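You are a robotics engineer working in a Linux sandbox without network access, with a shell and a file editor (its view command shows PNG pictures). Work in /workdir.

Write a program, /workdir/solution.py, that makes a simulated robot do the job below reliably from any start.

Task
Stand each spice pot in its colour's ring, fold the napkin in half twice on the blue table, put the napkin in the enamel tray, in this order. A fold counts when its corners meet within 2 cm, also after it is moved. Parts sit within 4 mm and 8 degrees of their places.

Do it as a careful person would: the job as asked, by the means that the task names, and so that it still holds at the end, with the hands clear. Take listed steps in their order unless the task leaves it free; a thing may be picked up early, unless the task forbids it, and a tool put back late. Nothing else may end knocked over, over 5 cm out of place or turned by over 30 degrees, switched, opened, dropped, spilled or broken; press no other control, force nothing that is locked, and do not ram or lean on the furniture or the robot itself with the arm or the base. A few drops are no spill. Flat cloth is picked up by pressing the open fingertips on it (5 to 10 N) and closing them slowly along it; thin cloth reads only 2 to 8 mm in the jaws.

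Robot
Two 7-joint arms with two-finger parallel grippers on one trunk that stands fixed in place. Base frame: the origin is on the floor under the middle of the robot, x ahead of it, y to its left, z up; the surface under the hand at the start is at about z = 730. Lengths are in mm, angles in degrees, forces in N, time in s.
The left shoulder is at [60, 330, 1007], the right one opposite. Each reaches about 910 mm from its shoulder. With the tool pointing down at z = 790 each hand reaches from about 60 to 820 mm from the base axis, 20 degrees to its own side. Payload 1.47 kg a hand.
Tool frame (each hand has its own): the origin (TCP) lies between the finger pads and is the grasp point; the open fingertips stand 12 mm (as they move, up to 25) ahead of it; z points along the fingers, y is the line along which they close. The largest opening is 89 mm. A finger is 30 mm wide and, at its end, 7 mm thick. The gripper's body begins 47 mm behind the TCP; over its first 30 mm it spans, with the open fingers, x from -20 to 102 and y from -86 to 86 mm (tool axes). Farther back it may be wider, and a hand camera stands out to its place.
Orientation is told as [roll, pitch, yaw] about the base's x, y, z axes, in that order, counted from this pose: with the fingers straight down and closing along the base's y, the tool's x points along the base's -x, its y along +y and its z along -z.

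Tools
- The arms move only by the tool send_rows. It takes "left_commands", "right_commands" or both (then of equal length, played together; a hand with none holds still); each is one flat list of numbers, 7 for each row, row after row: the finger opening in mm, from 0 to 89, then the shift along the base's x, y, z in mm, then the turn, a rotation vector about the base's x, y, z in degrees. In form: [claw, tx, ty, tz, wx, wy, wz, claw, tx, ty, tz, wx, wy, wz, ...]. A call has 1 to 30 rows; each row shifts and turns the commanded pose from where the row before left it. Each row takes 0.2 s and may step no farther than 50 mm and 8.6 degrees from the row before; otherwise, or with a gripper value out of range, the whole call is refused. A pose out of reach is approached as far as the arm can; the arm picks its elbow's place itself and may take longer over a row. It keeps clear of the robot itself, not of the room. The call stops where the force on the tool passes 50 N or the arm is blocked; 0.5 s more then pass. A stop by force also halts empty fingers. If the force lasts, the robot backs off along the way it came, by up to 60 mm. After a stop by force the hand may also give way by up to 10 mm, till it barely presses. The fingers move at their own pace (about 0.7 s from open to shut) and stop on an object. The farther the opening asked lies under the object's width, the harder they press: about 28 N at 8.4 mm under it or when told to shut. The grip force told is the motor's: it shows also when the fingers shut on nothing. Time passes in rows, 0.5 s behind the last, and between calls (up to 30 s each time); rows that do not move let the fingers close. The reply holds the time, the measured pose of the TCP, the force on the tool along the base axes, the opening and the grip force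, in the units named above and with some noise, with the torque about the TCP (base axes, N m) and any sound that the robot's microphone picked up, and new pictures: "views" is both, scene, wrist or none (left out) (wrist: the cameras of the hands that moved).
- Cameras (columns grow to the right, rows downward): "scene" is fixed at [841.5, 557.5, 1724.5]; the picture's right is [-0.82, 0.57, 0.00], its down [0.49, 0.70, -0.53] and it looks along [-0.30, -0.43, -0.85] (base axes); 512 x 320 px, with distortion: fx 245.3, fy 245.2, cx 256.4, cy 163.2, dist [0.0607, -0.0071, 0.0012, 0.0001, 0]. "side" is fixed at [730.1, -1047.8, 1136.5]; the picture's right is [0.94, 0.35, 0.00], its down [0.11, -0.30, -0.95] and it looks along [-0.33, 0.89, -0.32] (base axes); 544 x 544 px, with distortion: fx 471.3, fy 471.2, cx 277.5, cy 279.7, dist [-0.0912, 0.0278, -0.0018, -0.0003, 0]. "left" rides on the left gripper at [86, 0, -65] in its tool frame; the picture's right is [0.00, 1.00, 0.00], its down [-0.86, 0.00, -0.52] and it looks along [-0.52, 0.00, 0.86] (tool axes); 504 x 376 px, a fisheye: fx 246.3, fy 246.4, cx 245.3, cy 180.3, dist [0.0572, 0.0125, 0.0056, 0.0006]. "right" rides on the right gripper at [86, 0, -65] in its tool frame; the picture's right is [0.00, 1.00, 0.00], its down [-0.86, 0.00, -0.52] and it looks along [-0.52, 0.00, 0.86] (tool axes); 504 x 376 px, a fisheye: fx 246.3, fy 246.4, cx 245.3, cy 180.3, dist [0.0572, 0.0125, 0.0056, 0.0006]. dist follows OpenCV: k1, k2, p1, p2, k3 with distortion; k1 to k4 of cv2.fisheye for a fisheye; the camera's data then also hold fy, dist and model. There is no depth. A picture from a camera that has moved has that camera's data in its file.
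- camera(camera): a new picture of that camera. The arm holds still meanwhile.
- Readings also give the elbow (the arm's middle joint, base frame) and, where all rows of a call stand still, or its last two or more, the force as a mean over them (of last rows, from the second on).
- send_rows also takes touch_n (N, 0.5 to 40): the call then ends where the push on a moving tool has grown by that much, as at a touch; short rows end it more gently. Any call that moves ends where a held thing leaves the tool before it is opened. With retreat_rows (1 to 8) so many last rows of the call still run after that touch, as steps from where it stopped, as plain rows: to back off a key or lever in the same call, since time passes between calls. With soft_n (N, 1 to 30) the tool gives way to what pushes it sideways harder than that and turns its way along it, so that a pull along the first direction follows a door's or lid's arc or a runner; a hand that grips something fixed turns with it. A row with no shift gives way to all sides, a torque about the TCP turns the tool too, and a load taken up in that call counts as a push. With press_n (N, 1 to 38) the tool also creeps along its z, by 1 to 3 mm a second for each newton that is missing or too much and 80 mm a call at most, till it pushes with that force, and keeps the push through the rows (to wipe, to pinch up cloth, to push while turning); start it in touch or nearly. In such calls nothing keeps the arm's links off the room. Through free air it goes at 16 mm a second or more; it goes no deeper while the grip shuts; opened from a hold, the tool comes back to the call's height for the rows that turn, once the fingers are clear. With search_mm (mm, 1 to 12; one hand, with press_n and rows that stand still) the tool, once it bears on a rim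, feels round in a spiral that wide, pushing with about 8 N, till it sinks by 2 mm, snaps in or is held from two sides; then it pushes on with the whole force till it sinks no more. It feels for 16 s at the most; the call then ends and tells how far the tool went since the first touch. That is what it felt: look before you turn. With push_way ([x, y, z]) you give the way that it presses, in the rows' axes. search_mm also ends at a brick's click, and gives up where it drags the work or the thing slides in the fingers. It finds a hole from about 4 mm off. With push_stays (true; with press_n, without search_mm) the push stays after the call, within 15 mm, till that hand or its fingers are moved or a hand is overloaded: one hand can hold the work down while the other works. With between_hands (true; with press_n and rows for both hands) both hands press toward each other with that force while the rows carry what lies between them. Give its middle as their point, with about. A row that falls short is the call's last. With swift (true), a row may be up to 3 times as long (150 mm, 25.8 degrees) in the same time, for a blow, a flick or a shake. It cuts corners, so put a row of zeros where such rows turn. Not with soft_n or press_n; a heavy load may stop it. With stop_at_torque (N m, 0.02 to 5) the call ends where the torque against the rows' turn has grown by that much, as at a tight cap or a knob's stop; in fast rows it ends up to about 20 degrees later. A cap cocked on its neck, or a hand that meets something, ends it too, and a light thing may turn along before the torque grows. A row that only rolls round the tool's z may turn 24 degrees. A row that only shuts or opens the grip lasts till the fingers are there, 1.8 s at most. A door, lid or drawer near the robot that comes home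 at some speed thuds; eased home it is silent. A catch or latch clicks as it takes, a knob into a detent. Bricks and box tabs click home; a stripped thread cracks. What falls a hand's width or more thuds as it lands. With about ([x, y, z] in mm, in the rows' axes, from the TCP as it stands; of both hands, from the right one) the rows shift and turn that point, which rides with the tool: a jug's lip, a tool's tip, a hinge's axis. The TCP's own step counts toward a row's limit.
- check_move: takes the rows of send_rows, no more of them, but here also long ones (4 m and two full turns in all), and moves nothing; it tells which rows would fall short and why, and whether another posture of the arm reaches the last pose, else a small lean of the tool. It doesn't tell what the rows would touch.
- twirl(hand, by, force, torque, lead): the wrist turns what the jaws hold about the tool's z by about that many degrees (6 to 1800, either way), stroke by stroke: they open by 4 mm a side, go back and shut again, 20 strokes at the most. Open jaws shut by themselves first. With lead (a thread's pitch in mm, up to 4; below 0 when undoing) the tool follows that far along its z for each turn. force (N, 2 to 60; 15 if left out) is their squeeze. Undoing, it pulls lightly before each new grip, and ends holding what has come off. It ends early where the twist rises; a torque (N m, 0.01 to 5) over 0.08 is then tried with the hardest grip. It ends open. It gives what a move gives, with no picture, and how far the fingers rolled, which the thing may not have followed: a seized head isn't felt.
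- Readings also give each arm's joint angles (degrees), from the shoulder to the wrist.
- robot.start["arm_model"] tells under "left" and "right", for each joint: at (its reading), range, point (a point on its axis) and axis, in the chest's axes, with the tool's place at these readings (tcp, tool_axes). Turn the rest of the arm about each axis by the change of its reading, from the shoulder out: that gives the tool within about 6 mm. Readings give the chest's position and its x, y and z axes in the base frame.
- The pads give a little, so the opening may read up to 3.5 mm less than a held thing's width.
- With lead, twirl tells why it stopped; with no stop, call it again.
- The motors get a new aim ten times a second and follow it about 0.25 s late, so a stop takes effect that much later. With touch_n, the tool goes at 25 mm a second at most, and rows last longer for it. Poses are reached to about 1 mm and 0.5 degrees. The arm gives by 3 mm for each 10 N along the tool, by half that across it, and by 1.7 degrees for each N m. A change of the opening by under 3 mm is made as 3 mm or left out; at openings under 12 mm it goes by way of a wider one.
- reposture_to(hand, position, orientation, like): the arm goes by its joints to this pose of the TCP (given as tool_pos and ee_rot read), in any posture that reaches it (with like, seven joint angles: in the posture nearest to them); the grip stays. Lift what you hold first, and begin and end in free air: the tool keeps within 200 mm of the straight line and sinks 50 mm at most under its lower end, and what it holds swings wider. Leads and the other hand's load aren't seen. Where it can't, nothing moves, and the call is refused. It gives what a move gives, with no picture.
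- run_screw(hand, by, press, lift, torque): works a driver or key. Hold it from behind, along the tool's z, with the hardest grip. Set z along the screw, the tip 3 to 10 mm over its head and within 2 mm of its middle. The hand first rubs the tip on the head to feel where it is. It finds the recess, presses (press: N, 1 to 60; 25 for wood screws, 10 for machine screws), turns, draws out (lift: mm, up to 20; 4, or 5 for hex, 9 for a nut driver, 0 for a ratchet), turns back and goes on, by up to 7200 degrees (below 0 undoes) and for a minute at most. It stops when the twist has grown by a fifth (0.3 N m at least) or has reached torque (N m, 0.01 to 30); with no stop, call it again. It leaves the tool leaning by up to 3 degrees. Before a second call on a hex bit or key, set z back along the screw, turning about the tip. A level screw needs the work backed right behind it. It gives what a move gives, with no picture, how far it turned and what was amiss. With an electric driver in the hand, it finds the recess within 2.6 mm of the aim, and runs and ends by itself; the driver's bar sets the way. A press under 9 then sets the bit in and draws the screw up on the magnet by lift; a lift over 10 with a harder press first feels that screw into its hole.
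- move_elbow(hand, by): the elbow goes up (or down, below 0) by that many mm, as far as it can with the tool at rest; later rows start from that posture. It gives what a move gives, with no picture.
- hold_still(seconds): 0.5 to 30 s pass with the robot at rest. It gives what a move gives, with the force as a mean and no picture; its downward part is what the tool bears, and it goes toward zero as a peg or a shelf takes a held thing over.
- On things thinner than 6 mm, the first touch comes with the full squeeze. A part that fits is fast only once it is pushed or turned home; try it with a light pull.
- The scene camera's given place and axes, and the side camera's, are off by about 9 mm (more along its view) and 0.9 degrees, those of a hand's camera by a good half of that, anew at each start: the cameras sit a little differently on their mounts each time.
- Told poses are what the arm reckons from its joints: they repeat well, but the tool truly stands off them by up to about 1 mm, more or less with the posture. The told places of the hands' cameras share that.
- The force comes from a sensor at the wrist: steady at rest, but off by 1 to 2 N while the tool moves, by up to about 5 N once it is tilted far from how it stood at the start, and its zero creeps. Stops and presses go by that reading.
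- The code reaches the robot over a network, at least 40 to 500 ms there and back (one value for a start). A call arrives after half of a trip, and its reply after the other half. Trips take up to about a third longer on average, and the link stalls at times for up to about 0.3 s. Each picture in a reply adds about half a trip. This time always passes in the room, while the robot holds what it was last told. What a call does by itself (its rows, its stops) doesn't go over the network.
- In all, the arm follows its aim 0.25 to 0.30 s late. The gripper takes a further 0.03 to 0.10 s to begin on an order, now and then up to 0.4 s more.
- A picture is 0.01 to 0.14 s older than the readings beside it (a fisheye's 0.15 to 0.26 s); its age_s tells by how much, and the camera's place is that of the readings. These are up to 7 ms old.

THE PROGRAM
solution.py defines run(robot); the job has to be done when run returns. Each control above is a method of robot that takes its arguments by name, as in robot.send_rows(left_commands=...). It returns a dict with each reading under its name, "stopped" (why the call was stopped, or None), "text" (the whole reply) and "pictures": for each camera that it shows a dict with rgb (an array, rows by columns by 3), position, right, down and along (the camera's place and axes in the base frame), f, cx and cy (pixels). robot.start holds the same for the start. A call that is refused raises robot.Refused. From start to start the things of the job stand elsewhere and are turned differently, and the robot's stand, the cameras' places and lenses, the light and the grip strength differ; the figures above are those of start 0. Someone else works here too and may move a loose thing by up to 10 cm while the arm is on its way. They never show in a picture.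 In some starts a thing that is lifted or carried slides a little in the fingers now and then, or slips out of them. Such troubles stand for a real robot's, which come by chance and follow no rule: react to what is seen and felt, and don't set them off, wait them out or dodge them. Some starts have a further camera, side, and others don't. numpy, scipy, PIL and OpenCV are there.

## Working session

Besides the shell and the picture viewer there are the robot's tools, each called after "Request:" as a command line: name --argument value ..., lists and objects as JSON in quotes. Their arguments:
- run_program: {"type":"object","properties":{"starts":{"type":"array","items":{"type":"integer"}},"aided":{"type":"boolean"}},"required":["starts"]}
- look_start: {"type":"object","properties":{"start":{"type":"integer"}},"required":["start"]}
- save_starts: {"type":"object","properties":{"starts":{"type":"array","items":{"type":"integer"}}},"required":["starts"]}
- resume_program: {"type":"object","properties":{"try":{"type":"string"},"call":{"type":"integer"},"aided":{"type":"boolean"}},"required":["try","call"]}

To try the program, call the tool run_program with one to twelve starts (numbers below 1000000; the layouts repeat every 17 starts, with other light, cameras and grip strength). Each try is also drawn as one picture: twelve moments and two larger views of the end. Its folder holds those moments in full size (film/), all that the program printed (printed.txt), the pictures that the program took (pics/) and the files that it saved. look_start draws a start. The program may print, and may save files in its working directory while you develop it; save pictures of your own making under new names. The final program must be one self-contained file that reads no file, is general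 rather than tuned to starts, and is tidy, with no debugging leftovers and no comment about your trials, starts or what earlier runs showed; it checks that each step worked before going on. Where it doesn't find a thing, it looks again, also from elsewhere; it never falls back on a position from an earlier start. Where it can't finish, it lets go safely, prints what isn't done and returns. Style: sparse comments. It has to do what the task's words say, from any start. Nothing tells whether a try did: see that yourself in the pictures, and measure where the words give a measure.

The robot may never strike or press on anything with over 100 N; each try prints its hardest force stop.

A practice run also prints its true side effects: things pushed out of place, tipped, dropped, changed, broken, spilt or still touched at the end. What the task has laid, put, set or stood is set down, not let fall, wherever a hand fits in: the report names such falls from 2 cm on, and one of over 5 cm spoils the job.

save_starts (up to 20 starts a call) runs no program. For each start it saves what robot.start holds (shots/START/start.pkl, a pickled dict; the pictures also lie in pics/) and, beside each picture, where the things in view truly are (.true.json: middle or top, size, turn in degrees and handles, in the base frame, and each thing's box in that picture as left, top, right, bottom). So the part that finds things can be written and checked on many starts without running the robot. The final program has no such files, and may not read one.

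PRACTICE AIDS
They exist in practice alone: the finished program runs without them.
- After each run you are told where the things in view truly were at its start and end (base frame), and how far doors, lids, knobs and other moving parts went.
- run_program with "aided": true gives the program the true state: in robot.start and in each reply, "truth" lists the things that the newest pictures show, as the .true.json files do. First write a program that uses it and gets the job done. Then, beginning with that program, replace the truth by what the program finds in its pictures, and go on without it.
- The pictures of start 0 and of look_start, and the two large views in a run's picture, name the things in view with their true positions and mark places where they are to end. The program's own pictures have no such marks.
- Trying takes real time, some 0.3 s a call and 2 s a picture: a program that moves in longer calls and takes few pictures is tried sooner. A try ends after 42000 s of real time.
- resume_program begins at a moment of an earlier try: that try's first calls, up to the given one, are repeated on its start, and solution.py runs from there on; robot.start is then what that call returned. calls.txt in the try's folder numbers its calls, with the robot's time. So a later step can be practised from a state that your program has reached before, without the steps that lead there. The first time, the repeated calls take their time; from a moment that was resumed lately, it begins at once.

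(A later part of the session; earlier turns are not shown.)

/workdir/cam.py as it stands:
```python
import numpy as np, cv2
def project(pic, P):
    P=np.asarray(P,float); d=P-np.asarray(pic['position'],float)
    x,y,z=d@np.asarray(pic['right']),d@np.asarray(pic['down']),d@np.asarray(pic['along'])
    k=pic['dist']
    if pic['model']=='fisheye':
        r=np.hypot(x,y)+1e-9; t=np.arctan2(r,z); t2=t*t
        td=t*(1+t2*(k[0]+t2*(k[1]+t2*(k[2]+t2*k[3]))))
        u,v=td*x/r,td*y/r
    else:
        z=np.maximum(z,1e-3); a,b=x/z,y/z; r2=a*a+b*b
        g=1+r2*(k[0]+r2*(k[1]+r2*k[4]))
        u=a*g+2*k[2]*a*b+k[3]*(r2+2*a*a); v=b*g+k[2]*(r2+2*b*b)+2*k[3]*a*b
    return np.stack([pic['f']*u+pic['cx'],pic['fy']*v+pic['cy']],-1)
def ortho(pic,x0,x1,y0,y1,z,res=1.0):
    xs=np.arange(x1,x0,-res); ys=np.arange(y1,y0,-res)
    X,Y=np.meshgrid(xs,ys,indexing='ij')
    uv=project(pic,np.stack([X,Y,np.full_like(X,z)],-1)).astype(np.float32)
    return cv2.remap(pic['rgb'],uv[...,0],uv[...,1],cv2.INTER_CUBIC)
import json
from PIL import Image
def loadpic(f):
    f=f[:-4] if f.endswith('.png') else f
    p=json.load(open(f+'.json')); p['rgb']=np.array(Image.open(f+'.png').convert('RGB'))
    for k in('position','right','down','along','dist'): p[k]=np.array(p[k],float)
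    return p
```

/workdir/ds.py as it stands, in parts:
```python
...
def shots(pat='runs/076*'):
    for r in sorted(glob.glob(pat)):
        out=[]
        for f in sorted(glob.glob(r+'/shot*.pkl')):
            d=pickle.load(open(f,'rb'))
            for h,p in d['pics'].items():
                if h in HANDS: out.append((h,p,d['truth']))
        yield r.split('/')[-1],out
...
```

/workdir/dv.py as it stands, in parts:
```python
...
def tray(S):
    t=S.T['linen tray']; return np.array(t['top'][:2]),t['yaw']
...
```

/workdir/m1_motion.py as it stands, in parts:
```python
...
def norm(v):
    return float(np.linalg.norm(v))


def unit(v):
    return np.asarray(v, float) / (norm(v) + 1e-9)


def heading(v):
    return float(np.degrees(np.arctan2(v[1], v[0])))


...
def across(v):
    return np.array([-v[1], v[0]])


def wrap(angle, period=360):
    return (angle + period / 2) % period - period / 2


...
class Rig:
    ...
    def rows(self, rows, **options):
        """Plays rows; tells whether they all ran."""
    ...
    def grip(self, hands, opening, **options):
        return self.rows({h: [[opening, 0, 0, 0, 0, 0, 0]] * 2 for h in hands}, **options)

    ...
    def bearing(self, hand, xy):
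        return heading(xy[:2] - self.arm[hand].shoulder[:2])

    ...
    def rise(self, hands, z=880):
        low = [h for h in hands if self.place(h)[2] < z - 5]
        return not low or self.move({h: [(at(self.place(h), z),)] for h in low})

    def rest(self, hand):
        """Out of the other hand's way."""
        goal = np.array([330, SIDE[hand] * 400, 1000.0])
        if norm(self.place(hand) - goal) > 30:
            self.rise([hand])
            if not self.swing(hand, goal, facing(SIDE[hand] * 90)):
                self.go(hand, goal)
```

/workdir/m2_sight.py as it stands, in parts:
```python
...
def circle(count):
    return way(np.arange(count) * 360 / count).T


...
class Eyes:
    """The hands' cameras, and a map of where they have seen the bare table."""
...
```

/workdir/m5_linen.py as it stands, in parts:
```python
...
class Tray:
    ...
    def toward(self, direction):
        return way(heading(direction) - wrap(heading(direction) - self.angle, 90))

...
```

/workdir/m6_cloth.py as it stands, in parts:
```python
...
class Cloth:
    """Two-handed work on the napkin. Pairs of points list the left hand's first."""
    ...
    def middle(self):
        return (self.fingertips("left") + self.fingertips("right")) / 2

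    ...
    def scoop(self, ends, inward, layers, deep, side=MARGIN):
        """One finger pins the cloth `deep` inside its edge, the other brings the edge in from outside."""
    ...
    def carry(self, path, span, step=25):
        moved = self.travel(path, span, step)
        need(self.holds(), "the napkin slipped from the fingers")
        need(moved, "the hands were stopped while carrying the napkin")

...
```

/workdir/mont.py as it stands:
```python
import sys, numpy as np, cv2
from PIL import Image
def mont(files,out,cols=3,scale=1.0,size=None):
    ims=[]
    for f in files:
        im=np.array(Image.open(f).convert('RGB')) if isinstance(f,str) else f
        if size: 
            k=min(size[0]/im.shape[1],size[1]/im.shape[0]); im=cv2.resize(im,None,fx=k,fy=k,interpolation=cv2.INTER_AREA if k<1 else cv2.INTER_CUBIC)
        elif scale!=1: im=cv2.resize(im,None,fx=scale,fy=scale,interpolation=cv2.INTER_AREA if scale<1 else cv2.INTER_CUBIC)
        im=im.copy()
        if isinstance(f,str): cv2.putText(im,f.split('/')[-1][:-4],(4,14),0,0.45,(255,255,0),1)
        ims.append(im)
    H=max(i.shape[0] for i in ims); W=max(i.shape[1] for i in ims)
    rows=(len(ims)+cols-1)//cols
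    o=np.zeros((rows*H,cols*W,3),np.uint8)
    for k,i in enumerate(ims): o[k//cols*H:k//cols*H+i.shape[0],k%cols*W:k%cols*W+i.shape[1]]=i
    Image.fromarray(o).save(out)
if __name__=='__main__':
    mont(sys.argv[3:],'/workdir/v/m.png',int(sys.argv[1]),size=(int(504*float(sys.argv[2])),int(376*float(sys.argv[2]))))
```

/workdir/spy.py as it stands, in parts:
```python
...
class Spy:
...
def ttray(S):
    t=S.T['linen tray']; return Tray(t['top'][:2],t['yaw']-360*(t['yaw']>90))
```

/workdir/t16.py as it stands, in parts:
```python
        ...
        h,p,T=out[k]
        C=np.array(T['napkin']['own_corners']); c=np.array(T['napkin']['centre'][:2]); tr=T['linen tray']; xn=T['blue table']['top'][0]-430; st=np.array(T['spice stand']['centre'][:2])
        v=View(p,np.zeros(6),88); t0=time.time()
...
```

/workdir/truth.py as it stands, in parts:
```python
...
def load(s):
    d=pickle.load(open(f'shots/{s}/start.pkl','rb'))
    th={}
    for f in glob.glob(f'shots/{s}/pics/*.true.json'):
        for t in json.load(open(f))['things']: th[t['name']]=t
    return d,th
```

```bash
cd /workdir; for d in runs/085_start*; do echo "== $d"; grep -E "##|NAP|Trouble|REFUSED|>" $d/log.txt | grep -vE "tray fit|cal " | cut -c1-190; done
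```

```text
== runs/085_start15
   ## true edges 310.0 585.0
   ## tray [639.4 304.1] -97.73464067996676
   ## trayerr [1.4 0.1] 0.3
   ## plan 303 592 [498.  35.]
   NAP  #43 [[569, 408, 735], [516, 207, 735], [684, 183, 735], [744, 395, 735]] 0.39 786.0 d [207, 169, 220, 175, 252, 295]
   ## tray [639.  304.1] -97.67264296931005
   ## tray [444.3 385.2] -179.7057202954096
   ## trayerr [1.3 0.2] 0.3
   ## in tray [[107.0, 111.0], [115.0, -113.0]]
   ## napkin 0.78 True [[418, 231], [671, 197], [673, -123], [387, -104]]
   NAP  #77 [[418, 232, 731], [637, 189, 732], [654, -128, 732], [384, -105, 731]] 0.82 761.0 d [223, 317, 270, 338, 430, 387]
   ## err [[0, -1], [34, 8], [19, 5], [3, 1]]
   ## edge [[418.0, 231.0], [387.0, -104.0]] [[448.0, 213.0], [419.0, -90.0]] [-5, -5]
   ## napkin 0.94 True [[330, 203], [655, 192], [652, -135], [329, -135]]
   NAP  #99 [[328, 206, 731], [655, 192, 731], [649, -136, 731], [326, -134, 731]] 0.98 739.0 d [327, 328, 323, 340, 469, 463]
   ## err [[2, -3], [0, 0], [3, 1], [3, -1]]
   ## napkin 0.96 True [[329, 203], [659, 198], [655, -136], [329, -133]]
   NAP  #113 [[327, 206, 731], [660, 198, 731], [654, -139, 731], [326, -134, 731]] 0.99 741.0 d [333, 337, 328, 340, 475, 470]
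   ## err [[2, -3], [-1, 0], [1, 3], [3, 1]]
   ## napkin 0.49 True [[322, 205], [490, 204], [495, -145], [332, -135]]
   NAP  #138 [[321, 205, 731], [340, 200, 741], [336, -132, 740], [329, -131, 731]] 0.52 747.0 d [22, 332, 11, 336, 337, 331]
   ## err [[1, 0], [150, 4], [159, -13], [3, -4]]
   ## offs fold_once #138 [[19, -5, 10], [7, -1, 9]] max 337
   ## napkin 0.49 True [[327, 209], [495, 200], [495, -144], [333, -133]]
   NAP  #152 [[326, 209, 731], [343, 202, 740], [336, -132, 740], [329, -131, 731]] 0.53 743.0 d [20, 334, 11, 340, 341, 333]
   ## err [[1, 0], [152, -2], [159, -12], [-3, -1]]
   ## napkin 0.26 True [[312, 19], [496, 23], [495, -144], [330, -151]]
   NAP  #175 [[332, -149, 735], [339, -152, 735], [328, -133, 732], [323, -131, 731]] 0.26 752.0 d [7, 22, 5, 20, 16, 26]
   ## err [[-11, 150], [168, 156], [156, 8], [-2, -2]]
   ## offs fold_again #175 [[9, -18, 4], [16, -21, 4], [5, -2, 1]] max 27
   ## tray [443.2 383. ] -179.49443948661957
   ## tray [404.7 169.7] -178.4211176383684
   ## trayerr [ 2.7 -0.3] 0.6
   ## napkin 0.26 True [[313, 20], [496, 23], [494, -144], [329, -151]]
   NAP  #189 [[332, -149, 735], [339, -152, 735], [328, -133, 732], [323, -131, 731]] 0.26 752.0 d [7, 22, 5, 20, 16, 26]
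   ## err [[-10, 151], [168, 156], [155, 8], [-3, -2]]
   ## tray [404.6 170.4] -178.63276748564547
   ## trayerr [2.6 0.4] 0.4
   ## offs put_in #215 [[-12, 14, 1], [15, -7, 6], [4, 0, 1]] max 35
   ## tray [402.9 168.7] -178.50878836623673
   ## tray [642.8 303.7] -97.46723808555608
   ## trayerr [ 1.8 -0.3] -0.5
   ## offs home #227 [[-15, -10, 1], [9, 13, 6], [1, 4, 1]] max 34
== runs/085_start2
   ## true edges 210.0 485.0
   ## tray [524.7 128.7] -101.79532765435816
   ## trayerr [ 0.7 -0.3] 0.2
   ## plan 203 497 [420.  12.]
   NAP  #41 [[462, 237, 735], [395, 40, 735], [561, 4, 735], [635, 212, 735]] 0.39 786.0 d [208, 169, 220, 174, 253, 295]
   ## tray [523.3 128.1] -101.88866854628085
   ## tray [343.5 371.7] -180.21365769927067
   ## trayerr [0.5 0.7] -0.2
   ## in tray [[105.0, 111.0], [122.0, -85.0]]
     > stops so far: 1, the hardest at 61 N
     > stopped (left hand): the force on the tool passed its limit at 61 N (the readings are from after the stop); the commanded pose is now the measured one
   ## Error Traceback (most recent call last):
spy.Trouble: a hand could not get over the napkin
== runs/085_start4
   ## true edges 210.0 585.0
   ## tray [495.9 371.8] -86.18735495838855
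   ## trayerr [ 2.9 -0.2] -0.2
   ## plan 203 592 [420.  102.5]
   NAP  #47 [[404, 459, 735], [394, 251, 735], [563, 262, 735], [578, 482, 735]] 0.39 786.0 d [208, 169, 220, 175, 253, 295]
   ## tray [492.1 371.4] -85.83297742924428
   ## tray [343.9 384.6] -179.88186976543847
   ## trayerr [0.9 0.6] 0.1
   ## in tray [[106.0, 112.0], [122.0, -100.0]]
   ## napkin 0.81 True [[309, 262], [596, 257], [592, -68], [313, -62]]
   NAP  #81 [[315, 261, 731], [550, 246, 732], [559, -44, 731], [312, -61, 731]] 0.82 748.0 d [235, 290, 247, 322, 390, 388]
   ## err [[-6, 1], [46, 11], [33, -24], [1, -1]]
   ## tray [342.9 384.5] -179.9447920371188
   ## tray [342.6 424.8] -179.95508400986304
   ## trayerr [-0.4 -0.2] 0.0
   ## napkin 0.81 True [[312, 264], [596, 258], [593, -68], [314, -61]]
   NAP  #95 [[315, 266, 731], [550, 246, 732], [559, -44, 731], [312, -61, 731]] 0.83 748.0 d [235, 290, 247, 327, 394, 388]
   ## err [[-3, -2], [46, 12], [34, -24], [2, 0]]
   ## edge [[310.0, 261.0], [312.0, -59.0]] [[346.0, 253.0], [346.0, -49.0]] [0, 0]
   ## napkin 0.95 True [[247, 270], [574, 258], [575, -68], [252, -64]]
   NAP  #117 [[246, 273, 731], [575, 258, 731], [576, -64, 744], [250, -65, 731]] 0.97 744.0 d [329, 322, 326, 338, 471, 458]
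   ## err [[1, -3], [-1, 0], [-1, -4], [2, 1]]
   ## napkin 0.97 True [[242, 271], [577, 273], [583, -61], [253, -62]]
   NAP  #131 [[242, 274, 731], [578, 273, 731], [585, -59, 740], [252, -63, 731]] 1.0 740.0 d [336, 332, 333, 337, 478, 468]
   ## err [[0, -3], [-1, 0], [-2, -2], [1, 1]]
   ## napkin 0.49 True [[239, 274], [408, 270], [402, -82], [241, -58]]
   NAP  #156 [[240, 274, 731], [251, 271, 733], [242, -58, 731], [246, -61, 732]] 0.52 748.0 d [11, 329, 5, 335, 332, 332]
   ## err [[-1, 0], [157, -1], [156, -21], [-1, 0]]
   ## offs fold_once #156 [[11, -3, 2], [-4, 3, -1]] max 335
   ## napkin 0.49 True [[240, 274], [409, 269], [402, -81], [241, -58]]
   NAP  #170 [[240, 274, 731], [252, 271, 733], [242, -58, 731], [246, -61, 732]] 0.52 748.0 d [12, 329, 5, 335, 332, 332]
   ## err [[0, 0], [157, -2], [156, -20], [-1, 0]]
   ## napkin 0.26 True [[237, 89], [418, 87], [414, -78], [253, -83]]
   NAP  #193 [[251, -9, 749], [257, -82, 737], [246, -64, 731], [250, -64, 731]] 0.27 759.0 d [74, 21, 4, 57, 58, 20]
   ## err [[-14, 98], [167, 96], [157, 4], [-4, -1]]
   ## offs fold_again #193 [[1, 55, 18], [7, -18, 6], [-4, 0, 0]] max 74
   ## tray [342.6 424.7] -179.90193916399284
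   ## tray [330.1 233.9] -180.80678347762478
   ## trayerr [ 0.1 -0.1] 0.2
   ## napkin 0.26 True [[236, 90], [418, 87], [414, -78], [253, -83]]
   NAP  #207 [[251, -9, 749], [257, -82, 737], [246, -64, 731], [250, -64, 731]] 0.27 759.0 d [74, 21, 4, 57, 58, 20]
   ## err [[-15, 99], [167, 96], [157, 4], [-4, -1]]
     > right hand out of reach, approached as far as the arm can: row 1 (row 1: the arm would meet the other arm; short by 15.0 mm and 0.0 degrees)
   ## tray [330.9 234. ] -180.7906468829247
   ## trayerr [ 0.9 -0. ] 0.2
   ## offs put_in #233 [[2, 20, 3], [9, -16, 7], [-1, -2, 0]] max 37
   ## tray [329.  234.4] -180.6696859734813
   ## tray [497.3 371.2] -85.82352046301637
   ## trayerr [1.3 0.2] 0.2
   ## offs home #245 [[-21, 0, 3], [14, 10, 7], [2, -2, 0]] max 37
== runs/085_start9
   ## true edges 210.0 685.0
   ## tray [665.  386.5] -107.43712456055303
   ## trayerr [-1.  -1.5] -0.4
   ## plan 198 692 [420.  198.8]
   NAP  #41 [[614, 502, 735], [529, 312, 735], [691, 260, 735], [785, 460, 735]] 0.39 786.0 d [208, 170, 220, 176, 253, 295]
   ## tray [664.9 387.3] -107.23503784717482
   ## tray [337.6 427.6] -179.78296531097442
   ## trayerr [-0.4 -0.4] 0.2
   ## in tray [[106.0, 114.0], [122.0, -100.0]]
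   ## napkin 0.7 True [[327, 307], [573, 335], [601, 31], [309, 35]]
   NAP  #75 [[385, 353, 735], [542, 275, 731], [570, 48, 739], [311, 35, 731]] 0.75 764.0 d [175, 228, 259, 326, 356, 333]
   ## err [[-58, -46], [31, 60], [31, -17], [-2, 0]]
   ## tray [336.6 426.1] -179.88240028630432
   ## tray [338.7 519.1] -180.23560032943834
   ## trayerr [ 0.7 -0.9] -0.2
   ## napkin 0.74 True [[344, 364], [577, 335], [601, 30], [309, 36]]
   NAP  #89 [[380, 364, 732], [542, 277, 731], [571, 48, 740], [311, 36, 731]] 0.76 758.0 d [183, 231, 260, 335, 369, 333]
   ## err [[-36, 0], [35, 58], [30, -18], [-2, 0]]
   ## edge [[345.0, 365.0], [308.0, 37.0]] [[375.0, 343.0], [342.0, 45.0]] [-6, -6]
   ## napkin 0.84 True [[272, 364], [529, 377], [575, 65], [250, 30]]
   NAP  #111 [[314, 361, 731], [530, 378, 731], [579, 66, 731], [250, 31, 731]] 0.86 756.0 d [216, 315, 330, 336, 396, 445]
   ## err [[-42, 3], [-1, -1], [-4, -1], [0, -1]]
   ## edge [[528.0, 378.0], [575.0, 66.0]] [[498.0, 360.0], [541.0, 74.0]] [-171, -171]
   ## napkin 0.92 True [[274, 352], [603, 363], [603, 31], [301, 18]]
   NAP  #133 [[277, 353, 731], [607, 364, 731], [605, 29, 731], [303, 18, 731]] 0.96 748.0 d [330, 335, 302, 336, 461, 460]
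   ## err [[-3, -1], [-4, -1], [-2, 2], [-2, 0]]
   ## edge [[273.0, 350.0], [301.0, 18.0]] [[307.0, 340.0], [331.0, 34.0]] [5, 5]
   ## napkin 0.97 True [[244, 367], [578, 355], [575, 22], [249, 27]]
   NAP  #155 [[247, 367, 731], [579, 355, 731], [578, 21, 731], [250, 27, 731]] 0.99 737.0 d [332, 334, 328, 340, 478, 464]
   ## err [[-3, 0], [-1, 0], [-3, 1], [-1, 0]]
   ## napkin 0.98 True [[242, 370], [579, 368], [582, 32], [252, 33]]
   NAP  #169 [[243, 373, 731], [581, 369, 731], [585, 32, 731], [254, 34, 731]] 1.0 737.0 d [338, 337, 331, 339, 482, 468]
   ## err [[-1, -3], [-2, -1], [-3, 0], [-2, -1]]
   ## napkin 0.49 True [[241, 377], [409, 370], [396, 20], [239, 41]]
   NAP  #194 [[242, 376, 731], [251, 367, 732], [239, 41, 731], [247, 39, 732]] 0.52 749.0 d [12, 326, 8, 337, 335, 328]
   ## err [[-1, 1], [158, 3], [149, -19], [0, 0]]
   ## offs fold_once #194 [[9, -9, 1], [-8, 2, -1]] max 337
     > right hand out of reach, approached as far as the arm can: row 11 (row 11: the arm would meet the other arm; short by 10.0 mm and 0.0 degrees)
   ## Error Traceback (most recent call last):
spy.Trouble: a hand could not get over the napkin
```

```bash
cd /workdir; tail -25 runs/085_start2/log.txt | cut -c1-220; tail -32 runs/085_start9/log.txt | cut -c1-220
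```

```text
48 send  2s t82  |l [459 372 768] y90 F[ 0 -1  0] gap24.0 g0
49 send  2s t83  |l [459 372 880] y90 F[0 0 0] gap24.0 g0
50 send  1s t85  |l [460 372 880] y90 F[0 0 0] gap88.0 g0
51 send  1s t86  |l [460 372 890] y90 F[0 0 0] gap88.0 g0
52 repo  2s t89  |l [ 431  372 1025] y180 F[0 0 0] gap88.0 g0 q[ -7 -20   0 128   0  73  -6] e324
53 camera {'camera': 'left'}
   ## tray fit 0.71
   ## tray [343.5 371.7] -180.21365769927067
   ## trayerr [0.5 0.7] -0.2
   ## in tray [[105.0, 111.0], [122.0, -85.0]]
54 repo  2s t91 stopped (left hand): the force on the tool passed its limit  |l [347 456 956] y-128 F[ 1 -4  0] gap88.0 g0 q[-25 -32   3 149  -2  62  30] e281
     > stops so far: 1, the hardest at 61 N
     > stopped (left hand): the force on the tool passed its limit at 61 N (the readings are from after the stop); the commanded pose is now the measured one
   ## Error Traceback (most recent call last):
  File "solution.py", line 26, in run
    L.fold_and_put_away(); S.offs([(0,3),(1,3),(2,3)],'home')
    ~~~~~~~~~~~~~~~~~~~^^
  File "lib", line 1392, in fold_and_put_away
  File "lib", line 1341, in spread
  File "lib", line 1303, in lift_out
  File "lib", line 1070, in pinch
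  File "lib", line 1038, in hover
  File "lib", line 73, in need
spy.Trouble: a hand could not get over the napkin

184 send  5s t345  |l [311 359 760] y-88 F[0 0 0] gap23.5 g0 |r [321  47 759] y92 F[0 0 0] gap23.5 g0
185 send press_n=8 5s t346  |l [312 360 757] y-88 F[-4  2 20] gap23.5 g0 |r [322  49 757] y92 F[-1 -2  9] gap23.5 g1
186 send press_n=8 16s t351  |l [286 359 747] y-88 F[ 1 -1  8] gap78.8 g3 |r [295  49 747] y92 F[0 1 8] gap78.8 g3
187 send  3s t352 stopped in row 3 (left hand): the held thing left the tool;  |l [284 359 816] y-88 F[0 0 0] gap78.1 g0 |r [294  46 814] y92 F[0 0 0] gap77.7 g0
188 send  1s t353  |r [294  47 881] y92 F[0 0 0] gap77.7 g0
189 repo  2s t356  |r [ 330 -400 1000] y90 F[0 0 0] gap77.7 g0 q[-15 -40   0 146   0  74  75] e-291
190 send  1s t357  |l [284 359 880] y-88 F[0 0 0] gap78.1 g0
191 send  1s t358  |l [284 359 880] y-88 F[0 0 0] gap88.0 g0
192 send  1s t359  |l [283 359 890] y-88 F[0 0 0] gap88.0 g0
193 repo  2s t362  |l [ 424  199 1024] y180 F[0 0 0] gap88.0 g0 q[ 19 -18   1 126   0  72  19] e342
194 camera {'camera': 'left'}
   ## napkin 0.49 True [[241, 377], [409, 370], [396, 20], [239, 41]]
   NAP  #194 [[242, 376, 731], [251, 367, 732], [239, 41, 731], [247, 39, 732]] 0.52 749.0 d [12, 326, 8, 337, 335, 328]
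   ## err [[-1, 1], [158, 3], [149, -19], [0, 0]]
   ## offs fold_once #194 [[9, -9, 1], [-8, 2, -1]] max 337
195 repo  3s t366  |l [395 350 895] y178 F[0 0 0] gap88.0 g0 q[-124   37  124  148  -35   60   23] e479
196 repo  4s t370  |r [ 255 -100  895] y-2 F[0 0 0] gap77.7 g0 q[  51  -28   -1  156   -1   52 -127] e-403
197 send  2s t373  |l [395 350 866] y178 F[0 0 0] gap23.5 g0 |r [254 343 866] y-2 F[0 0 0] gap24.0 g0
     > right hand out of reach, approached as far as the arm can: row 11 (row 11: the arm would meet the other arm; short by 10.0 mm and 0.0 degrees)
   ## Error Traceback (most recent call last):
  File "solution.py", line 26, in run
    L.fold_and_put_away(); S.offs([(0,3),(1,3),(2,3)],'home')
    ~~~~~~~~~~~~~~~~~~~^^
  File "lib", line 1392, in fold_and_put_away
  File "solution.py", line 16, in g
    r=f(*a,**k)
  File "lib", line 1368, in fold_again
  File "lib", line 1137, in iron
  File "lib", line 1039, in hover
  File "lib", line 73, in need
spy.Trouble: a hand could not get over the napkin
```

```bash
cd /workdir; cat > t17.py <<'E'
from ds import *
from cam import ortho
# ortho montage of left-hand overview shots from call number n0 on
pat=sys.argv[1]; half=float(sys.argv[2]); px=int(sys.argv[3]); cols=int(sys.argv[4]); last=int(sys.argv[5]); ims=[]
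for r in sorted(glob.glob(pat)):
    L=[]
    for f in sorted(glob.glob(r+'/shot*.pkl')):
        d=pickle.load(open(f,'rb')); T=d['truth']
        for h,p in d['pics'].items():
            if h not in HANDS or p['position'][2]<930 or 'napkin' not in T: continue
            C=np.array(T['napkin']['own_corners']); c=np.array(T['napkin']['centre'])
            if L and np.abs(C-L[-1][0]).max()<2: continue
            im=ortho(p,c[0]-half,c[0]+half,c[1]-half,c[1]+half,732,2*half/px).copy()
            for i,q in enumerate(C):
                u=(int((c[1]+half-q[1])*px/2/half),int((c[0]+half-q[0])*px/2/half)); cv2.circle(im,u,2,(0,255,0),-1); cv2.putText(im,str(i),(u[0]+3,u[1]),0,0.4,(0,255,0),1)
            cv2.putText(im,f"{r.split('/')[-1]} #{d['n']}",(5,15),0,0.5,(255,255,0),1); L.append((C,im))
    ims+=[i for _,i in L[-last:]]
mont(ims,'v/m.png',cols)
E
python3 t17.py 'runs/085_start[14]*' 200 380 4 8
```

```text
(no output)
```

View /workdir/v/m.png

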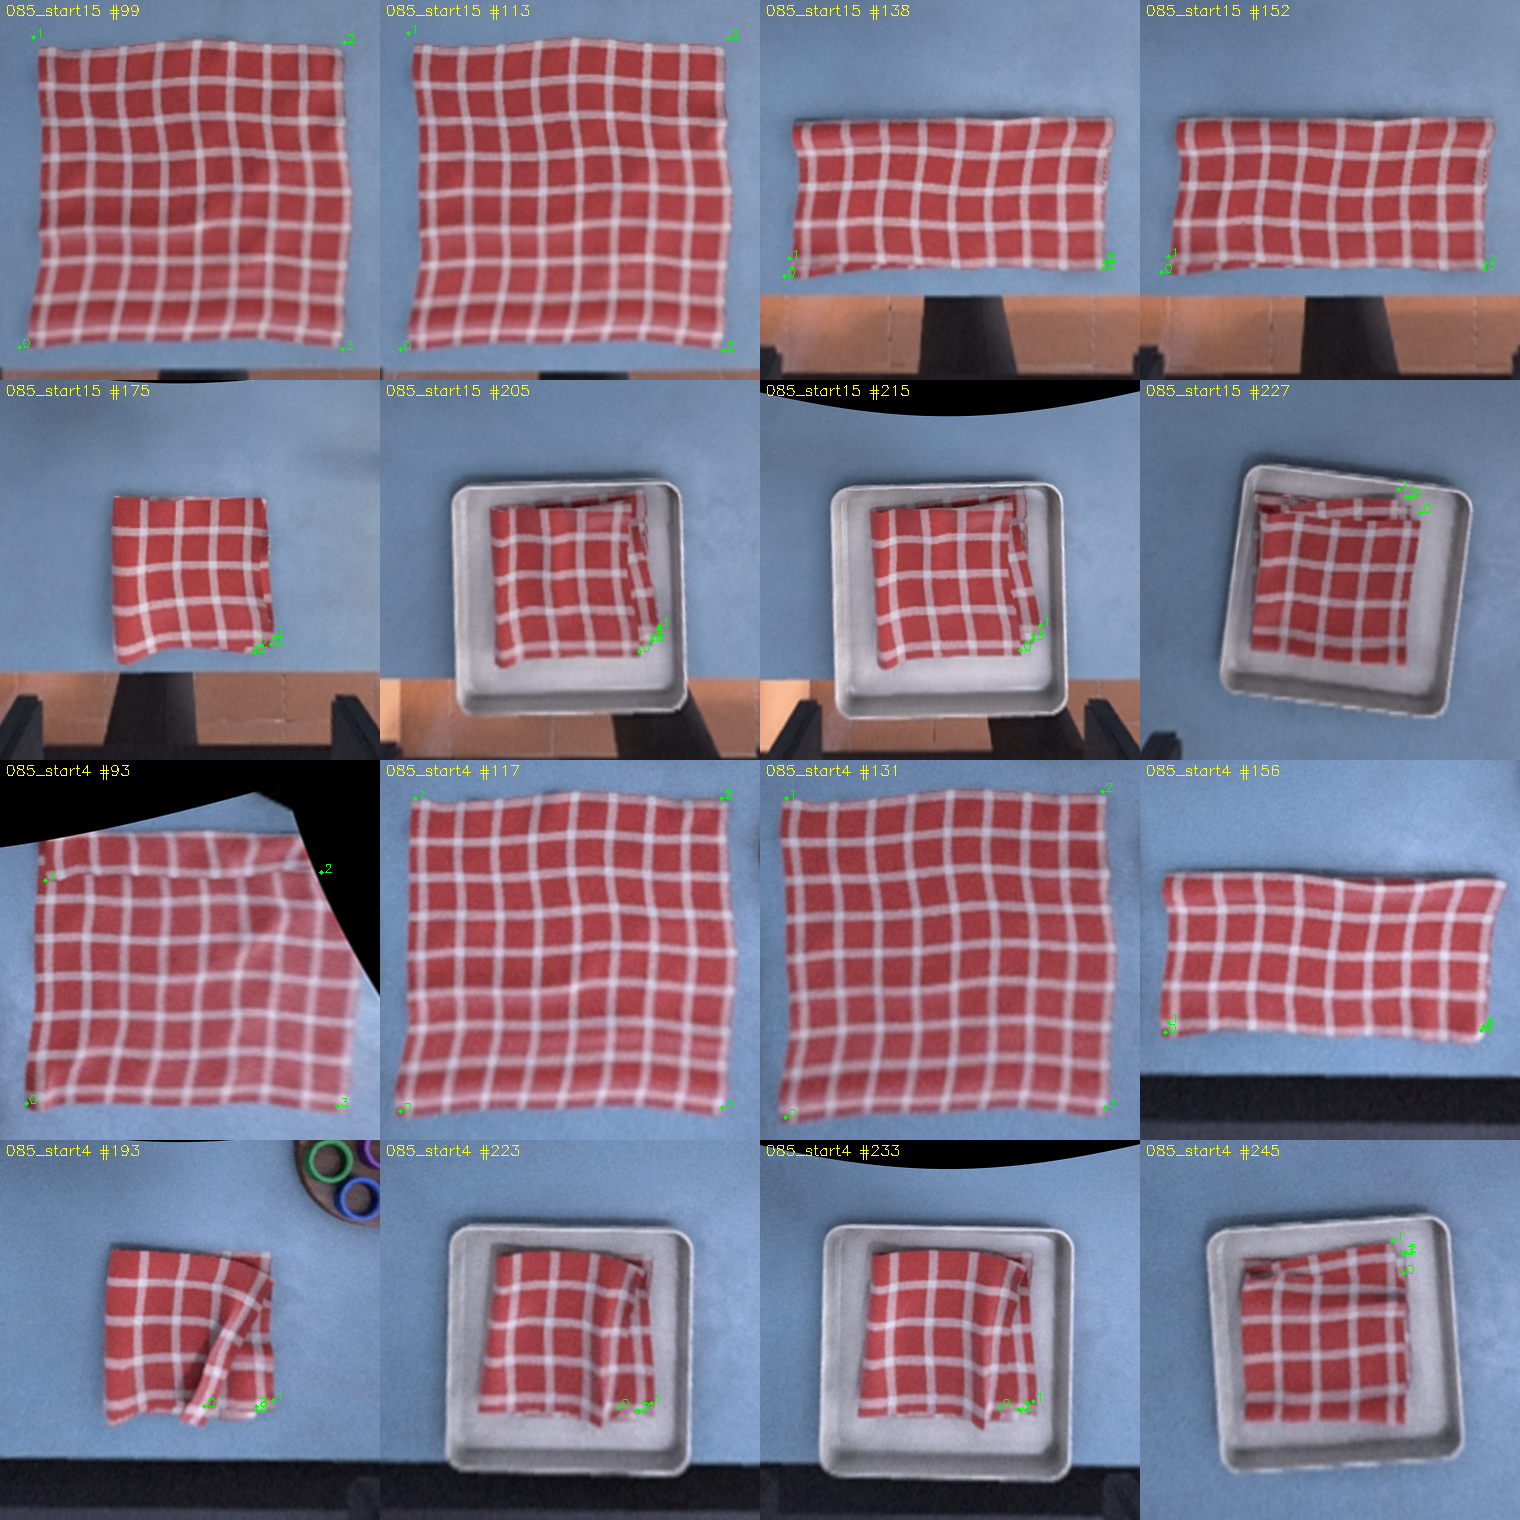

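```bash
cd /workdir; for d in runs/0[4-7]*; do n=$(grep -c "offs in\|NAP in\|NAP tray\|NAP placed" $d/log.txt 2>/dev/null); [ "${n:-0}" -gt 0 ] && echo "$d $(grep -E 'variant' $d/log.txt | cut -c1-100) $(grep -E 'offs (fold2|docked|in|pressed)' $d/log.txt | sed 's/   ## offs//; s/#[0-9]*//' | tr '\n' ' ' | cut -c1-260)"; done; sed -n '/offs docked/,/offs pressed/p' runs/070_start13/log.txt | cut -c1-200 | head -70
```

```text
runs/070_start0   fold2  [[-4, -8, 9], [-1, -7, 8], [2, -7, 7]] max 13  docked  [[-4, -8, 9], [-1, -7, 8], [2, -7, 7]] max 13  in  [[-4, 10, 4], [3, 8, 4], [-2, -1, 5]] max 11  pressed  [[-4, 9, 4], [3, 8, 4], [-2, -1, 5]] max 11 
```

```bash
cd /workdir; sed -n '/NAP  #189/,/offs put_in/p' runs/085_start15/log.txt | cut -c1-200; sed -n '/NAP  #113/,/offs fold_again/p' runs/085_start15/log.txt | cut -c1-170
```

```text
   NAP  #189 [[332, -149, 735], [339, -152, 735], [328, -133, 732], [323, -131, 731]] 0.26 752.0 d [7, 22, 5, 20, 16, 26]
   ## err [[-10, 151], [168, 156], [155, 8], [-3, -2]]
190 repo  3s t364  |l [482   7 895] y-179 F[0 0 0] gap87.8 g0 q[-23  39  73 106 -41  67  66] e359
191 repo  4s t369  |r [ 327 -197  894] y1 F[0 0 0] gap77.9 g0 q[  29  -29   -3  157   -2   52 -153] e-379
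192 send  2s t372  |l [482   7 863] y-179 F[0 0 0] gap50.9 g0 |r [327   3 863] y1 F[0 0 0] gap50.9 g0
193 send  2s t373  |l [482   8 758] y-179 F[0 0 0] gap50.9 g0 |r [327   5 758] y1 F[0 0 0] gap50.9 g0
194 send press_n=9 7s t375  |l [482   7 754] y-179 F[-3  2 10] gap51.7 g2 |r [328   5 754] y1 F[-2 -2 12] gap52.1 g2
195 send press_n=9 29s t378  |l [484 -15 756] y-179 F[-1  2  9] gap6.1 g11 |r [330 -14 757] y1 F[0 2 9] gap12.9 g18
196 send  20s t381  |l [483 -14 759] y-179 F[0 0 0] gap2.3 g20 |r [328 -17 759] y1 F[0 0 0] gap12.2 g18
197 send  36s t387  |l [480 230 766] y-179 F[0 0 1] gap2.3 g21 |r [325 226 766] y1 F[0 0 0] gap12.2 g18
198 send  8s t389  |l [480 245 842] y-178 F[0 0 0] gap29.6 g0 |r [326 241 843] y1 F[0 0 0] gap29.6 g0
199 send  1s t390  |r [325 240 878] y1 F[0 0 0] gap29.6 g0
200 repo  4s t394  |r [ 330 -400 1000] y90 F[0 0 0] gap29.6 g0 q[-16 -40   1 146   1  74  75] e-288
201 send  1s t395  |l [480 246 880] y-178 F[0 0 0] gap29.6 g0
202 send  1s t397  |l [480 245 880] y-178 F[0 0 0] gap88.5 g0
203 send  1s t398  |l [480 245 890] y-178 F[0 0 0] gap88.5 g0
204 repo  2s t401  |l [ 494  170 1025] y-180 F[0 0 0] gap88.5 g0 q[  6  -3  14 111   1  72  20] e314
205 camera {'camera': 'left'}
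   ## tray fit 0.65
   ## tray [404.6 170.4] -178.63276748564547
   ## trayerr [2.6 0.4] 0.4
206 repo  2s t403  |l [351 118 865] y-179 F[0 0 0] gap88.5 g0 q[ 34 -12   2 148   0  44  37] e334
207 send  2s t405  |l [352 118 767] y-179 F[0 0 0] gap24.3 g0
208 send press_n=5 7s t407  |l [352 118 762] y-179 F[-1  0  6] gap24.3 g0
209 send press_n=18 29s t413  |l [354 116 761] y-179 F[-2  1 18] gap24.7 g1
210 send  4s t414  |l [352 118 834] y-179 F[0 0 0] gap24.3 g0
211 send  1s t415  |l [352 119 879] y-179 F[0 0 0] gap24.3 g0
212 send  1s t417  |l [352 119 879] y-179 F[0 0 0] gap88.2 g0
213 send  1s t418  |l [351 119 891] y-179 F[0 0 0] gap88.2 g0
214 repo  1s t419  |l [450 171 935] y180 F[0 0 0] gap88.2 g0 q[ 27  -7  -4 130  -1  57  23] e326
215 camera {'camera': 'left'}
   ## offs put_in #215 [[-12, 14, 1], [15, -7, 6], [4, 0, 1]] max 35
   NAP  #113 [[327, 206, 731], [660, 198, 731], [654, -139, 731], [326, -134, 731]] 0.99 741.0 d [333, 337, 328, 340, 475, 470]
   ## err [[2, -3], [-1, 0], [1, 3], [3, 1]]
114 repo  2s t216  |l [642 217 895] y-90 F[0 0 0] gap88.5 g0 q[ 12  27  -1  92   0  60 100] e295
115 repo  2s t218  |r [ 639 -154  895] y89 F[0 0 0] gap23.6 g0 q[ 16  30   1  89   0  62 108] e-276
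116 send  1s t219  |l [642 187 862] y-91 F[0 0 0] gap55.1 g0 |r [ 639 -124  863] y89 F[0 0 0] gap54.3 g0
117 send  3s t222  |l [643 186 757] y-91 F[0 0 0] gap55.1 g0 |r [ 641 -124  758] y89 F[0 0 0] gap54.3 g0
118 send press_n=9 4s t223  |l [644 186 752] y-91 F[-2  1 10] gap56.2 g2 |r [ 641 -123  752] y89 F[-2 -1 10] gap55.5 g3
119 send press_n=9 14s t227  |l [621 186 755] y-91 F[2 0 8] gap2.7 g7 |r [ 619 -123  756] y89 F[ 1  0 10] gap2.3 g9
120 send  14s t230  |l [618 187 755] y-91 F[0 0 1] gap2.3 g6 |r [ 614 -124  756] y89 F[0 0 1] gap2.3 g8
121 send  6s t231  |l [585 187 807] y-91 F[0 0 0] gap2.3 g6 |r [ 581 -123  808] y90 F[0 0 0] gap2.3 g8
122 send touch_n=2 6s t232 stopped in row 4 (left hand): the force on the tool changed  |l [584 191 808] y-91 F[ 0 -2  0] gap2.3 g6 |r [ 582 -127  807] y90 F[0 1 0] gap2.
123 send  12s t235  |l [392 192 791] y-90 F[0 0 0] gap2.3 g5 |r [ 390 -123  790] y90 F[0 0 0] gap2.3 g8
124 camera {'camera': 'left'}
125 camera {'camera': 'right'}
126 send  7s t237  |l [375 193 761] y-90 F[0 0 0] gap2.3 g7 |r [ 376 -122  761] y90 F[0 0 0] gap2.3 g8
127 send  5s t239  |l [364 192 762] y-90 F[0 0 0] gap24.3 g0 |r [ 365 -122  762] y90 F[0 0 0] gap23.6 g0
128 send  5s t240  |l [397 193 759] y-90 F[0 0 0] gap24.3 g0 |r [ 397 -122  759] y90 F[0 0 0] gap23.6 g0
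129 send press_n=8 5s t242  |l [398 192 756] y-90 F[-1  1  8] gap24.3 g0 |r [ 398 -122  757] y90 F[-2 -1  9] gap23.9 g1
130 send press_n=8 15s t247  |l [372 192 747] y-90 F[1 0 8] gap79.4 g3 |r [ 373 -122  747] y90 F[1 0 8] gap79.0 g3
131 send  4s t248 stopped in row 3 (left hand): the held thing left the tool;  |l [370 193 821] y-90 F[1 0 0] gap77.9 g0 |r [ 370 -123  821] y90 F[0 0 0] gap77.5 g0
132 send  1s t249  |r [ 369 -123  880] y90 F[0 0 0] gap77.5 g0
133 repo  1s t251  |r [ 330 -400 1000] y90 F[0 0 0] gap77.5 g0 q[-15 -40   0 146   0  74  75] e-291
134 send  1s t252  |l [369 193 880] y-90 F[0 0 1] gap77.9 g0
135 send  1s t253  |l [369 193 880] y-90 F[0 0 0] gap88.2 g0
136 send  1s t254  |l [369 193 890] y-90 F[0 0 0] gap88.2 g0
137 repo  2s t257  |l [ 502   35 1025] y180 F[0 0 0] gap88.2 g0 q[28 10  6 95 -1 75 34] e276
138 camera {'camera': 'left'}
   ## napkin 0.49 True [[322, 205], [490, 204], [495, -145], [332, -135]]
   NAP  #138 [[321, 205, 731], [340, 200, 741], [336, -132, 740], [329, -131, 731]] 0.52 747.0 d [22, 332, 11, 336, 337, 331]
   ## err [[1, 0], [150, 4], [159, -13], [3, -4]]
   ## offs fold_once #138 [[19, -5, 10], [7, -1, 9]] max 337
139 repo  2s t260  |l [476 183 895] y180 F[0 0 0] gap88.2 g0 q[-67  28  92 128 -34  58  44] e434
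140 repo  4s t265  |r [336 -99 895] y-0 F[0 0 0] gap77.5 g0 q[  41  -16   -1  146    0   50 -140] e-349
141 send  1s t267  |l [477 183 866] y180 F[0 0 0] gap23.9 g0 |r [336 184 865] y-0 F[0 0 0] gap23.6 g0
142 send  3s t269  |l [476 184 762] y180 F[0 0 0] gap23.9 g0 |r [336 183 762] y-1 F[0 0 0] gap23.6 g0
143 send press_n=7 7s t271  |l [476 183 756] y180 F[-1  0  6] gap23.9 g0 |r [337 184 757] y-1 F[-1 -1  8] gap23.9 g0
144 send press_n=12 18s t275  |l [476 182 756] y180 F[-2  0 12] gap24.7 g1 |r [338 185 757] y-1 F[-2 -3 12] gap23.9 g1
145 send  5s t276  |l [475 184 840] y180 F[0 0 1] gap23.9 g0 |r [336 183 839] y-1 F[0 0 0] gap23.6 g0
146 send  1s t277  |r [336 182 879] y-1 F[0 0 0] gap23.6 g0
147 repo  3s t282  |r [ 330 -400 1000] y90 F[0 0 0] gap23.6 g0 q[-15 -40   1 146   0  74  75] e-291
148 send  1s t283  |l [476 184 880] y180 F[0 0 0] gap23.9 g0
149 send  1s t284  |l [476 184 880] y180 F[0 0 0] gap87.8 g0
150 send  1s t285  |l [476 184 890] y180 F[0 0 1] gap87.8 g0
151 repo  2s t288  |l [ 502   35 1025] y180 F[0 0 0] gap87.8 g0 q[32 10  2 95  0 75 34] e273
152 camera {'camera': 'left'}
   ## napkin 0.49 True [[327, 209], [495, 200], [495, -144], [333, -133]]
   NAP  #152 [[326, 209, 731], [343, 202, 740], [336, -132, 740], [329, -131, 731]] 0.53 743.0 d [20, 334, 11, 340, 341, 333]
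   ## err [[1, 0], [152, -2], [159, -12], [-3, -1]]
153 repo  2s t291  |l [483 193 895] y-179 F[0 0 0] gap87.8 g0 q[-68  28  91 127 -34  58  44] e436
154 repo  4s t296  |r [ 341 -100  895] y1 F[0 0 0] gap23.6 g0 q[  41  -15   -2  145   -1   50 -141] e-347
155 send  2s t299  |l [483 193 862] y-179 F[0 0 0] gap54.7 g0 |r [342 191 864] y1 F[0 0 0] gap54.7 g0
156 send  2s t301  |l [483 194 757] y-179 F[0 0 0] gap54.7 g0 |r [341 191 758] y1 F[0 0 0] gap54.7 g0
157 send press_n=9 6s t302  |l [483 193 752] y-179 F[-4  1 10] gap55.5 g2 |r [342 192 753] y1 F[-1 -2  9] gap55.9 g3
158 send press_n=9 20s t306  |l [484 169 756] y-179 F[-2  2 10] gap2.3 g5 |r [343 170 756] y0 F[0 1 9] gap4.2 g21
159 send  19s t309  |l [483 169 759] y-179 F[0 0 0] gap1.9 g4 |r [341 167 756] y0 F[1 0 2] gap4.2 g20
160 send  9s t310  |l [484 134 810] y-179 F[0 0 0] gap1.9 g4 |r [342 132 809] y1 F[0 0 0] gap4.2 g21
161 send  13s t313  |l [488 -69 791] y-179 F[0 0 0] gap1.9 g3 |r [346 -71 791] y1 F[0 0 0] gap4.2 g21
162 camera {'camera': 'right'}
163 send  8s t315  |l [488 -94 764] y-179 F[0 0 1] gap1.9 g4 |r [346 -96 764] y1 F[1 0 1] gap4.2 g21
164 send  5s t316  |l [ 488 -105  765] y-179 F[0 0 0] gap24.3 g0 |r [ 346 -108  764] y1 F[0 0 0] gap23.9 g0
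165 send  6s t318  |l [487 -72 762] y-179 F[0 0 0] gap24.3 g0 |r [346 -74 763] y1 F[0 0 0] gap23.9 g0
166 send press_n=8 7s t319  |l [487 -73 757] y-179 F[-1  2 10] gap24.7 g0 |r [347 -73 758] y1 F[-3 -1 11] gap23.9 g0
167 send press_n=8 24s t324  |l [488 -99 747] y-179 F[-1  2  8] gap80.2 g3 |r [347 -99 748] y1 F[-1  1  8] gap79.4 g3
168 send  6s t325 stopped in row 3 (right hand): the held thing left the tool; |l [487 -98 820] y-179 F[0 0 0] gap77.9 g0 |r [ 346 -101  822] y1 F[0 0 0] gap77.9 g0
169 send  1s t326  |r [ 346 -100  880] y1 F[0 0 0] gap77.9 g0
170 repo  4s t332  |r [ 330 -400 1000] y90 F[0 0 0] gap77.9 g0 q[-16 -40   1 146   1  74  75] e-290
171 send  1s t333  |l [487 -98 880] y-179 F[0 0 0] gap77.9 g0
172 send  1s t334  |l [487 -98 880] y-179 F[0 0 0] gap88.2 g0
173 send  1s t335  |l [487 -98 890] y-179 F[0 0 0] gap88.2 g0
174 repo  2s t337  |l [472 -50 962] y180 F[0 0 0] gap88.2 g0 q[43 18  0 96  0 67 43] e236
175 camera {'camera': 'left'}
   ## napkin 0.26 True [[312, 19], [496, 23], [495, -144], [330, -151]]
   NAP  #175 [[332, -149, 735], [339, -152, 735], [328, -133, 732], [323, -131, 731]] 0.26 752.0 d [7, 22, 5, 20, 16, 26]
   ## err [[-11, 150], [168, 156], [156, 8], [-2, -2]]
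   ## offs fold_again #175 [[9, -18, 4], [16, -21, 4], [5, -2, 1]] max 27
```

```bash
cd /workdir; cat > xp.py <<'E'
from spy import *
class X:
    def __init__(s,robot):
        s.S=Spy(robot); s.g=Rig(s.S); s.cl=Cloth(s.g); s.e=Eyes(s.g); s.S.camera(camera='scene'); s.P=[(0,3),(1,3),(2,3)]
    def C(s): return np.array(s.S.T['napkin']['own_corners'])
    def note(s,tag,wrist=False):
        s.S.camera(camera='scene'); C=s.C(); t=s.S.T['napkin']
        print('   ##',tag,'c3',C[3].astype(int).tolist(),[(C[a]-C[b]).astype(int).tolist() for a,b in s.P],'max',round(np.linalg.norm(C[:,None]-C,axis=2).max()) if len(s.P)>2 else '','top',t['top_z'],'gaps',s.g.gap('left'),s.g.gap('right'))
        if wrist:
            for h in HANDS: s.S.camera(camera=h)
    def look(s,c,d=300):
        g=s.g; g.rest('right'); g.rise(['left']); g.grip(['left'],88); return s.e.look('left',at(c,TABLE),d,-g.bearing('left',c),26)
E
cat > solution.py <<'E'
import sys; sys.path.insert(0,'/workdir')
from xp import *
def run(robot):
    x=X(robot); g,cl=x.g,x.cl; tray=ttray(x.S); x.note('start')
    ends=np.array([[496,21.],[313,18]]); out=unit(ends[0]-ends[1]); inward=-across(out)
    cl.scoop(ends,inward,3.5,40,side=14); x.note('scooped',1)
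    start, span, ahead, first = cl.middle(), cl.span(), tray.toward(-inward), heading(ends[0] - ends[1])
    last = first + wrap(heading(ahead) - heading(-inward))
    path=[(start - inward * 10, TABLE + 15, first), (start - inward * 45, RIM + 18, first)] + [(tray.centre + ahead * s, RIM + z, last) for s, z in ((-60, 18), (0, 11), (40, -4), (58, -12))]
    for k,p in enumerate(path): cl.carry([p],span,step=12); x.note(f'p{k}',k in(1,5))
    g.rows({h: [[width, *(ahead * 5), 0, 0, 0, 0] for width in (10, 20, 30)] for h in HANDS}); x.note('open',1)
    g.rows({h: [[30, 0, 0, 25, 0, 0, 0]] * 3 for h in HANDS}); x.note('up',1)
E
```

```text
(no output)
```

Request:
resume_program --try "085_start15" --call 189 --aided true

```text
start 15: the program ran to its end; ended at 398 s after 36 calls; force stops 0; side effects: none; picture: runs/086_start15/film.png
truly, at the start (base frame, mm): spice stand middle [650.0, -391.0, 743.0], turned -77.0 degrees; salt pot middle [413.0, -524.0, 758.0], turned 95.0 degrees; pepper pot middle [519.0, -329.0, 758.0], turned -123.0 degrees; chilli pot middle [714.0, -636.0, 758.0], turned 126.0 degrees; turmeric pot middle [543.0, -541.0, 758.0], turned 133.0 degrees; coriander pot middle [630.0, -660.0, 758.0], turned -19.0 degrees; cumin pot middle [616.0, -544.0, 758.0], turned 2.0 degrees; ginger pot middle [800.0, -594.0, 758.0], turned -154.0 degrees; cloves pot middle [716.0, -559.0, 758.0], turned 58.0 degrees; napkin middle [636.0, 306.0, 749.0], its own corners [[569.0, 408.0, 735.0], [516.0, 207.0, 735.0], [684.0, 183.0, 735.0], [744.0, 395.0, 735.0]], 39% lying open; blue table top [740.0, -55.0, 730.0], turned -90.0 degrees; linen tray top [638.0, 304.0, 734.0], turned -98.0 degrees; enamel tray middle [638.0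, 304.0, 742.0], turned -98.0 degrees; yellow t-shirt middle [830.0, -47.0, 763.0], its own corners (two of the hem, then the upper outer ends) [[777.0, -126.0, 732.0], [757.0, 49.0, 735.0], [825.0, 20.0, 731.0], [833.0, -69.0, 731.0]], the middle of its top edge [847.0, 17.0, 732.0], 18% lying open
truly, at the end (base frame, mm): spice stand middle [650.0, -391.0, 743.0], turned -77.0 degrees; salt pot middle [413.0, -524.0, 758.0], turned 95.0 degrees; pepper pot middle [519.0, -329.0, 758.0], turned -123.0 degrees; chilli pot middle [714.0, -636.0, 758.0], turned 126.0 degrees; turmeric pot middle [543.0, -541.0, 758.0], turned 133.0 degrees; coriander pot middle [630.0, -660.0, 758.0], turned -19.0 degrees; cumin pot middle [616.0, -544.0, 758.0], turned 2.0 degrees; ginger pot middle [800.0, -594.0, 758.0], turned -154.0 degrees; cloves pot middle [716.0, -559.0, 758.0], turned 58.0 degrees; napkin middle [413.0, 167.0, 737.0], its own corners [[330.0, 92.0, 739.0], [352.0, 72.0, 741.0], [342.0, 80.0, 736.0], [337.0, 81.0, 735.0]], 28% lying open; blue table top [740.0, -55.0, 730.0], turned -90.0 degrees; linen tray top [402.0, 170.0, 734.0], turned -179.0 degrees; enamel tray middle [402.0, 170.0, 742.0], turned -179.0 degrees
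truly, parts that move: door lever turns from 0 (shut) to 40 (open) degrees: -0 at the start, -0 to -0 on the way, -0 at the end
```

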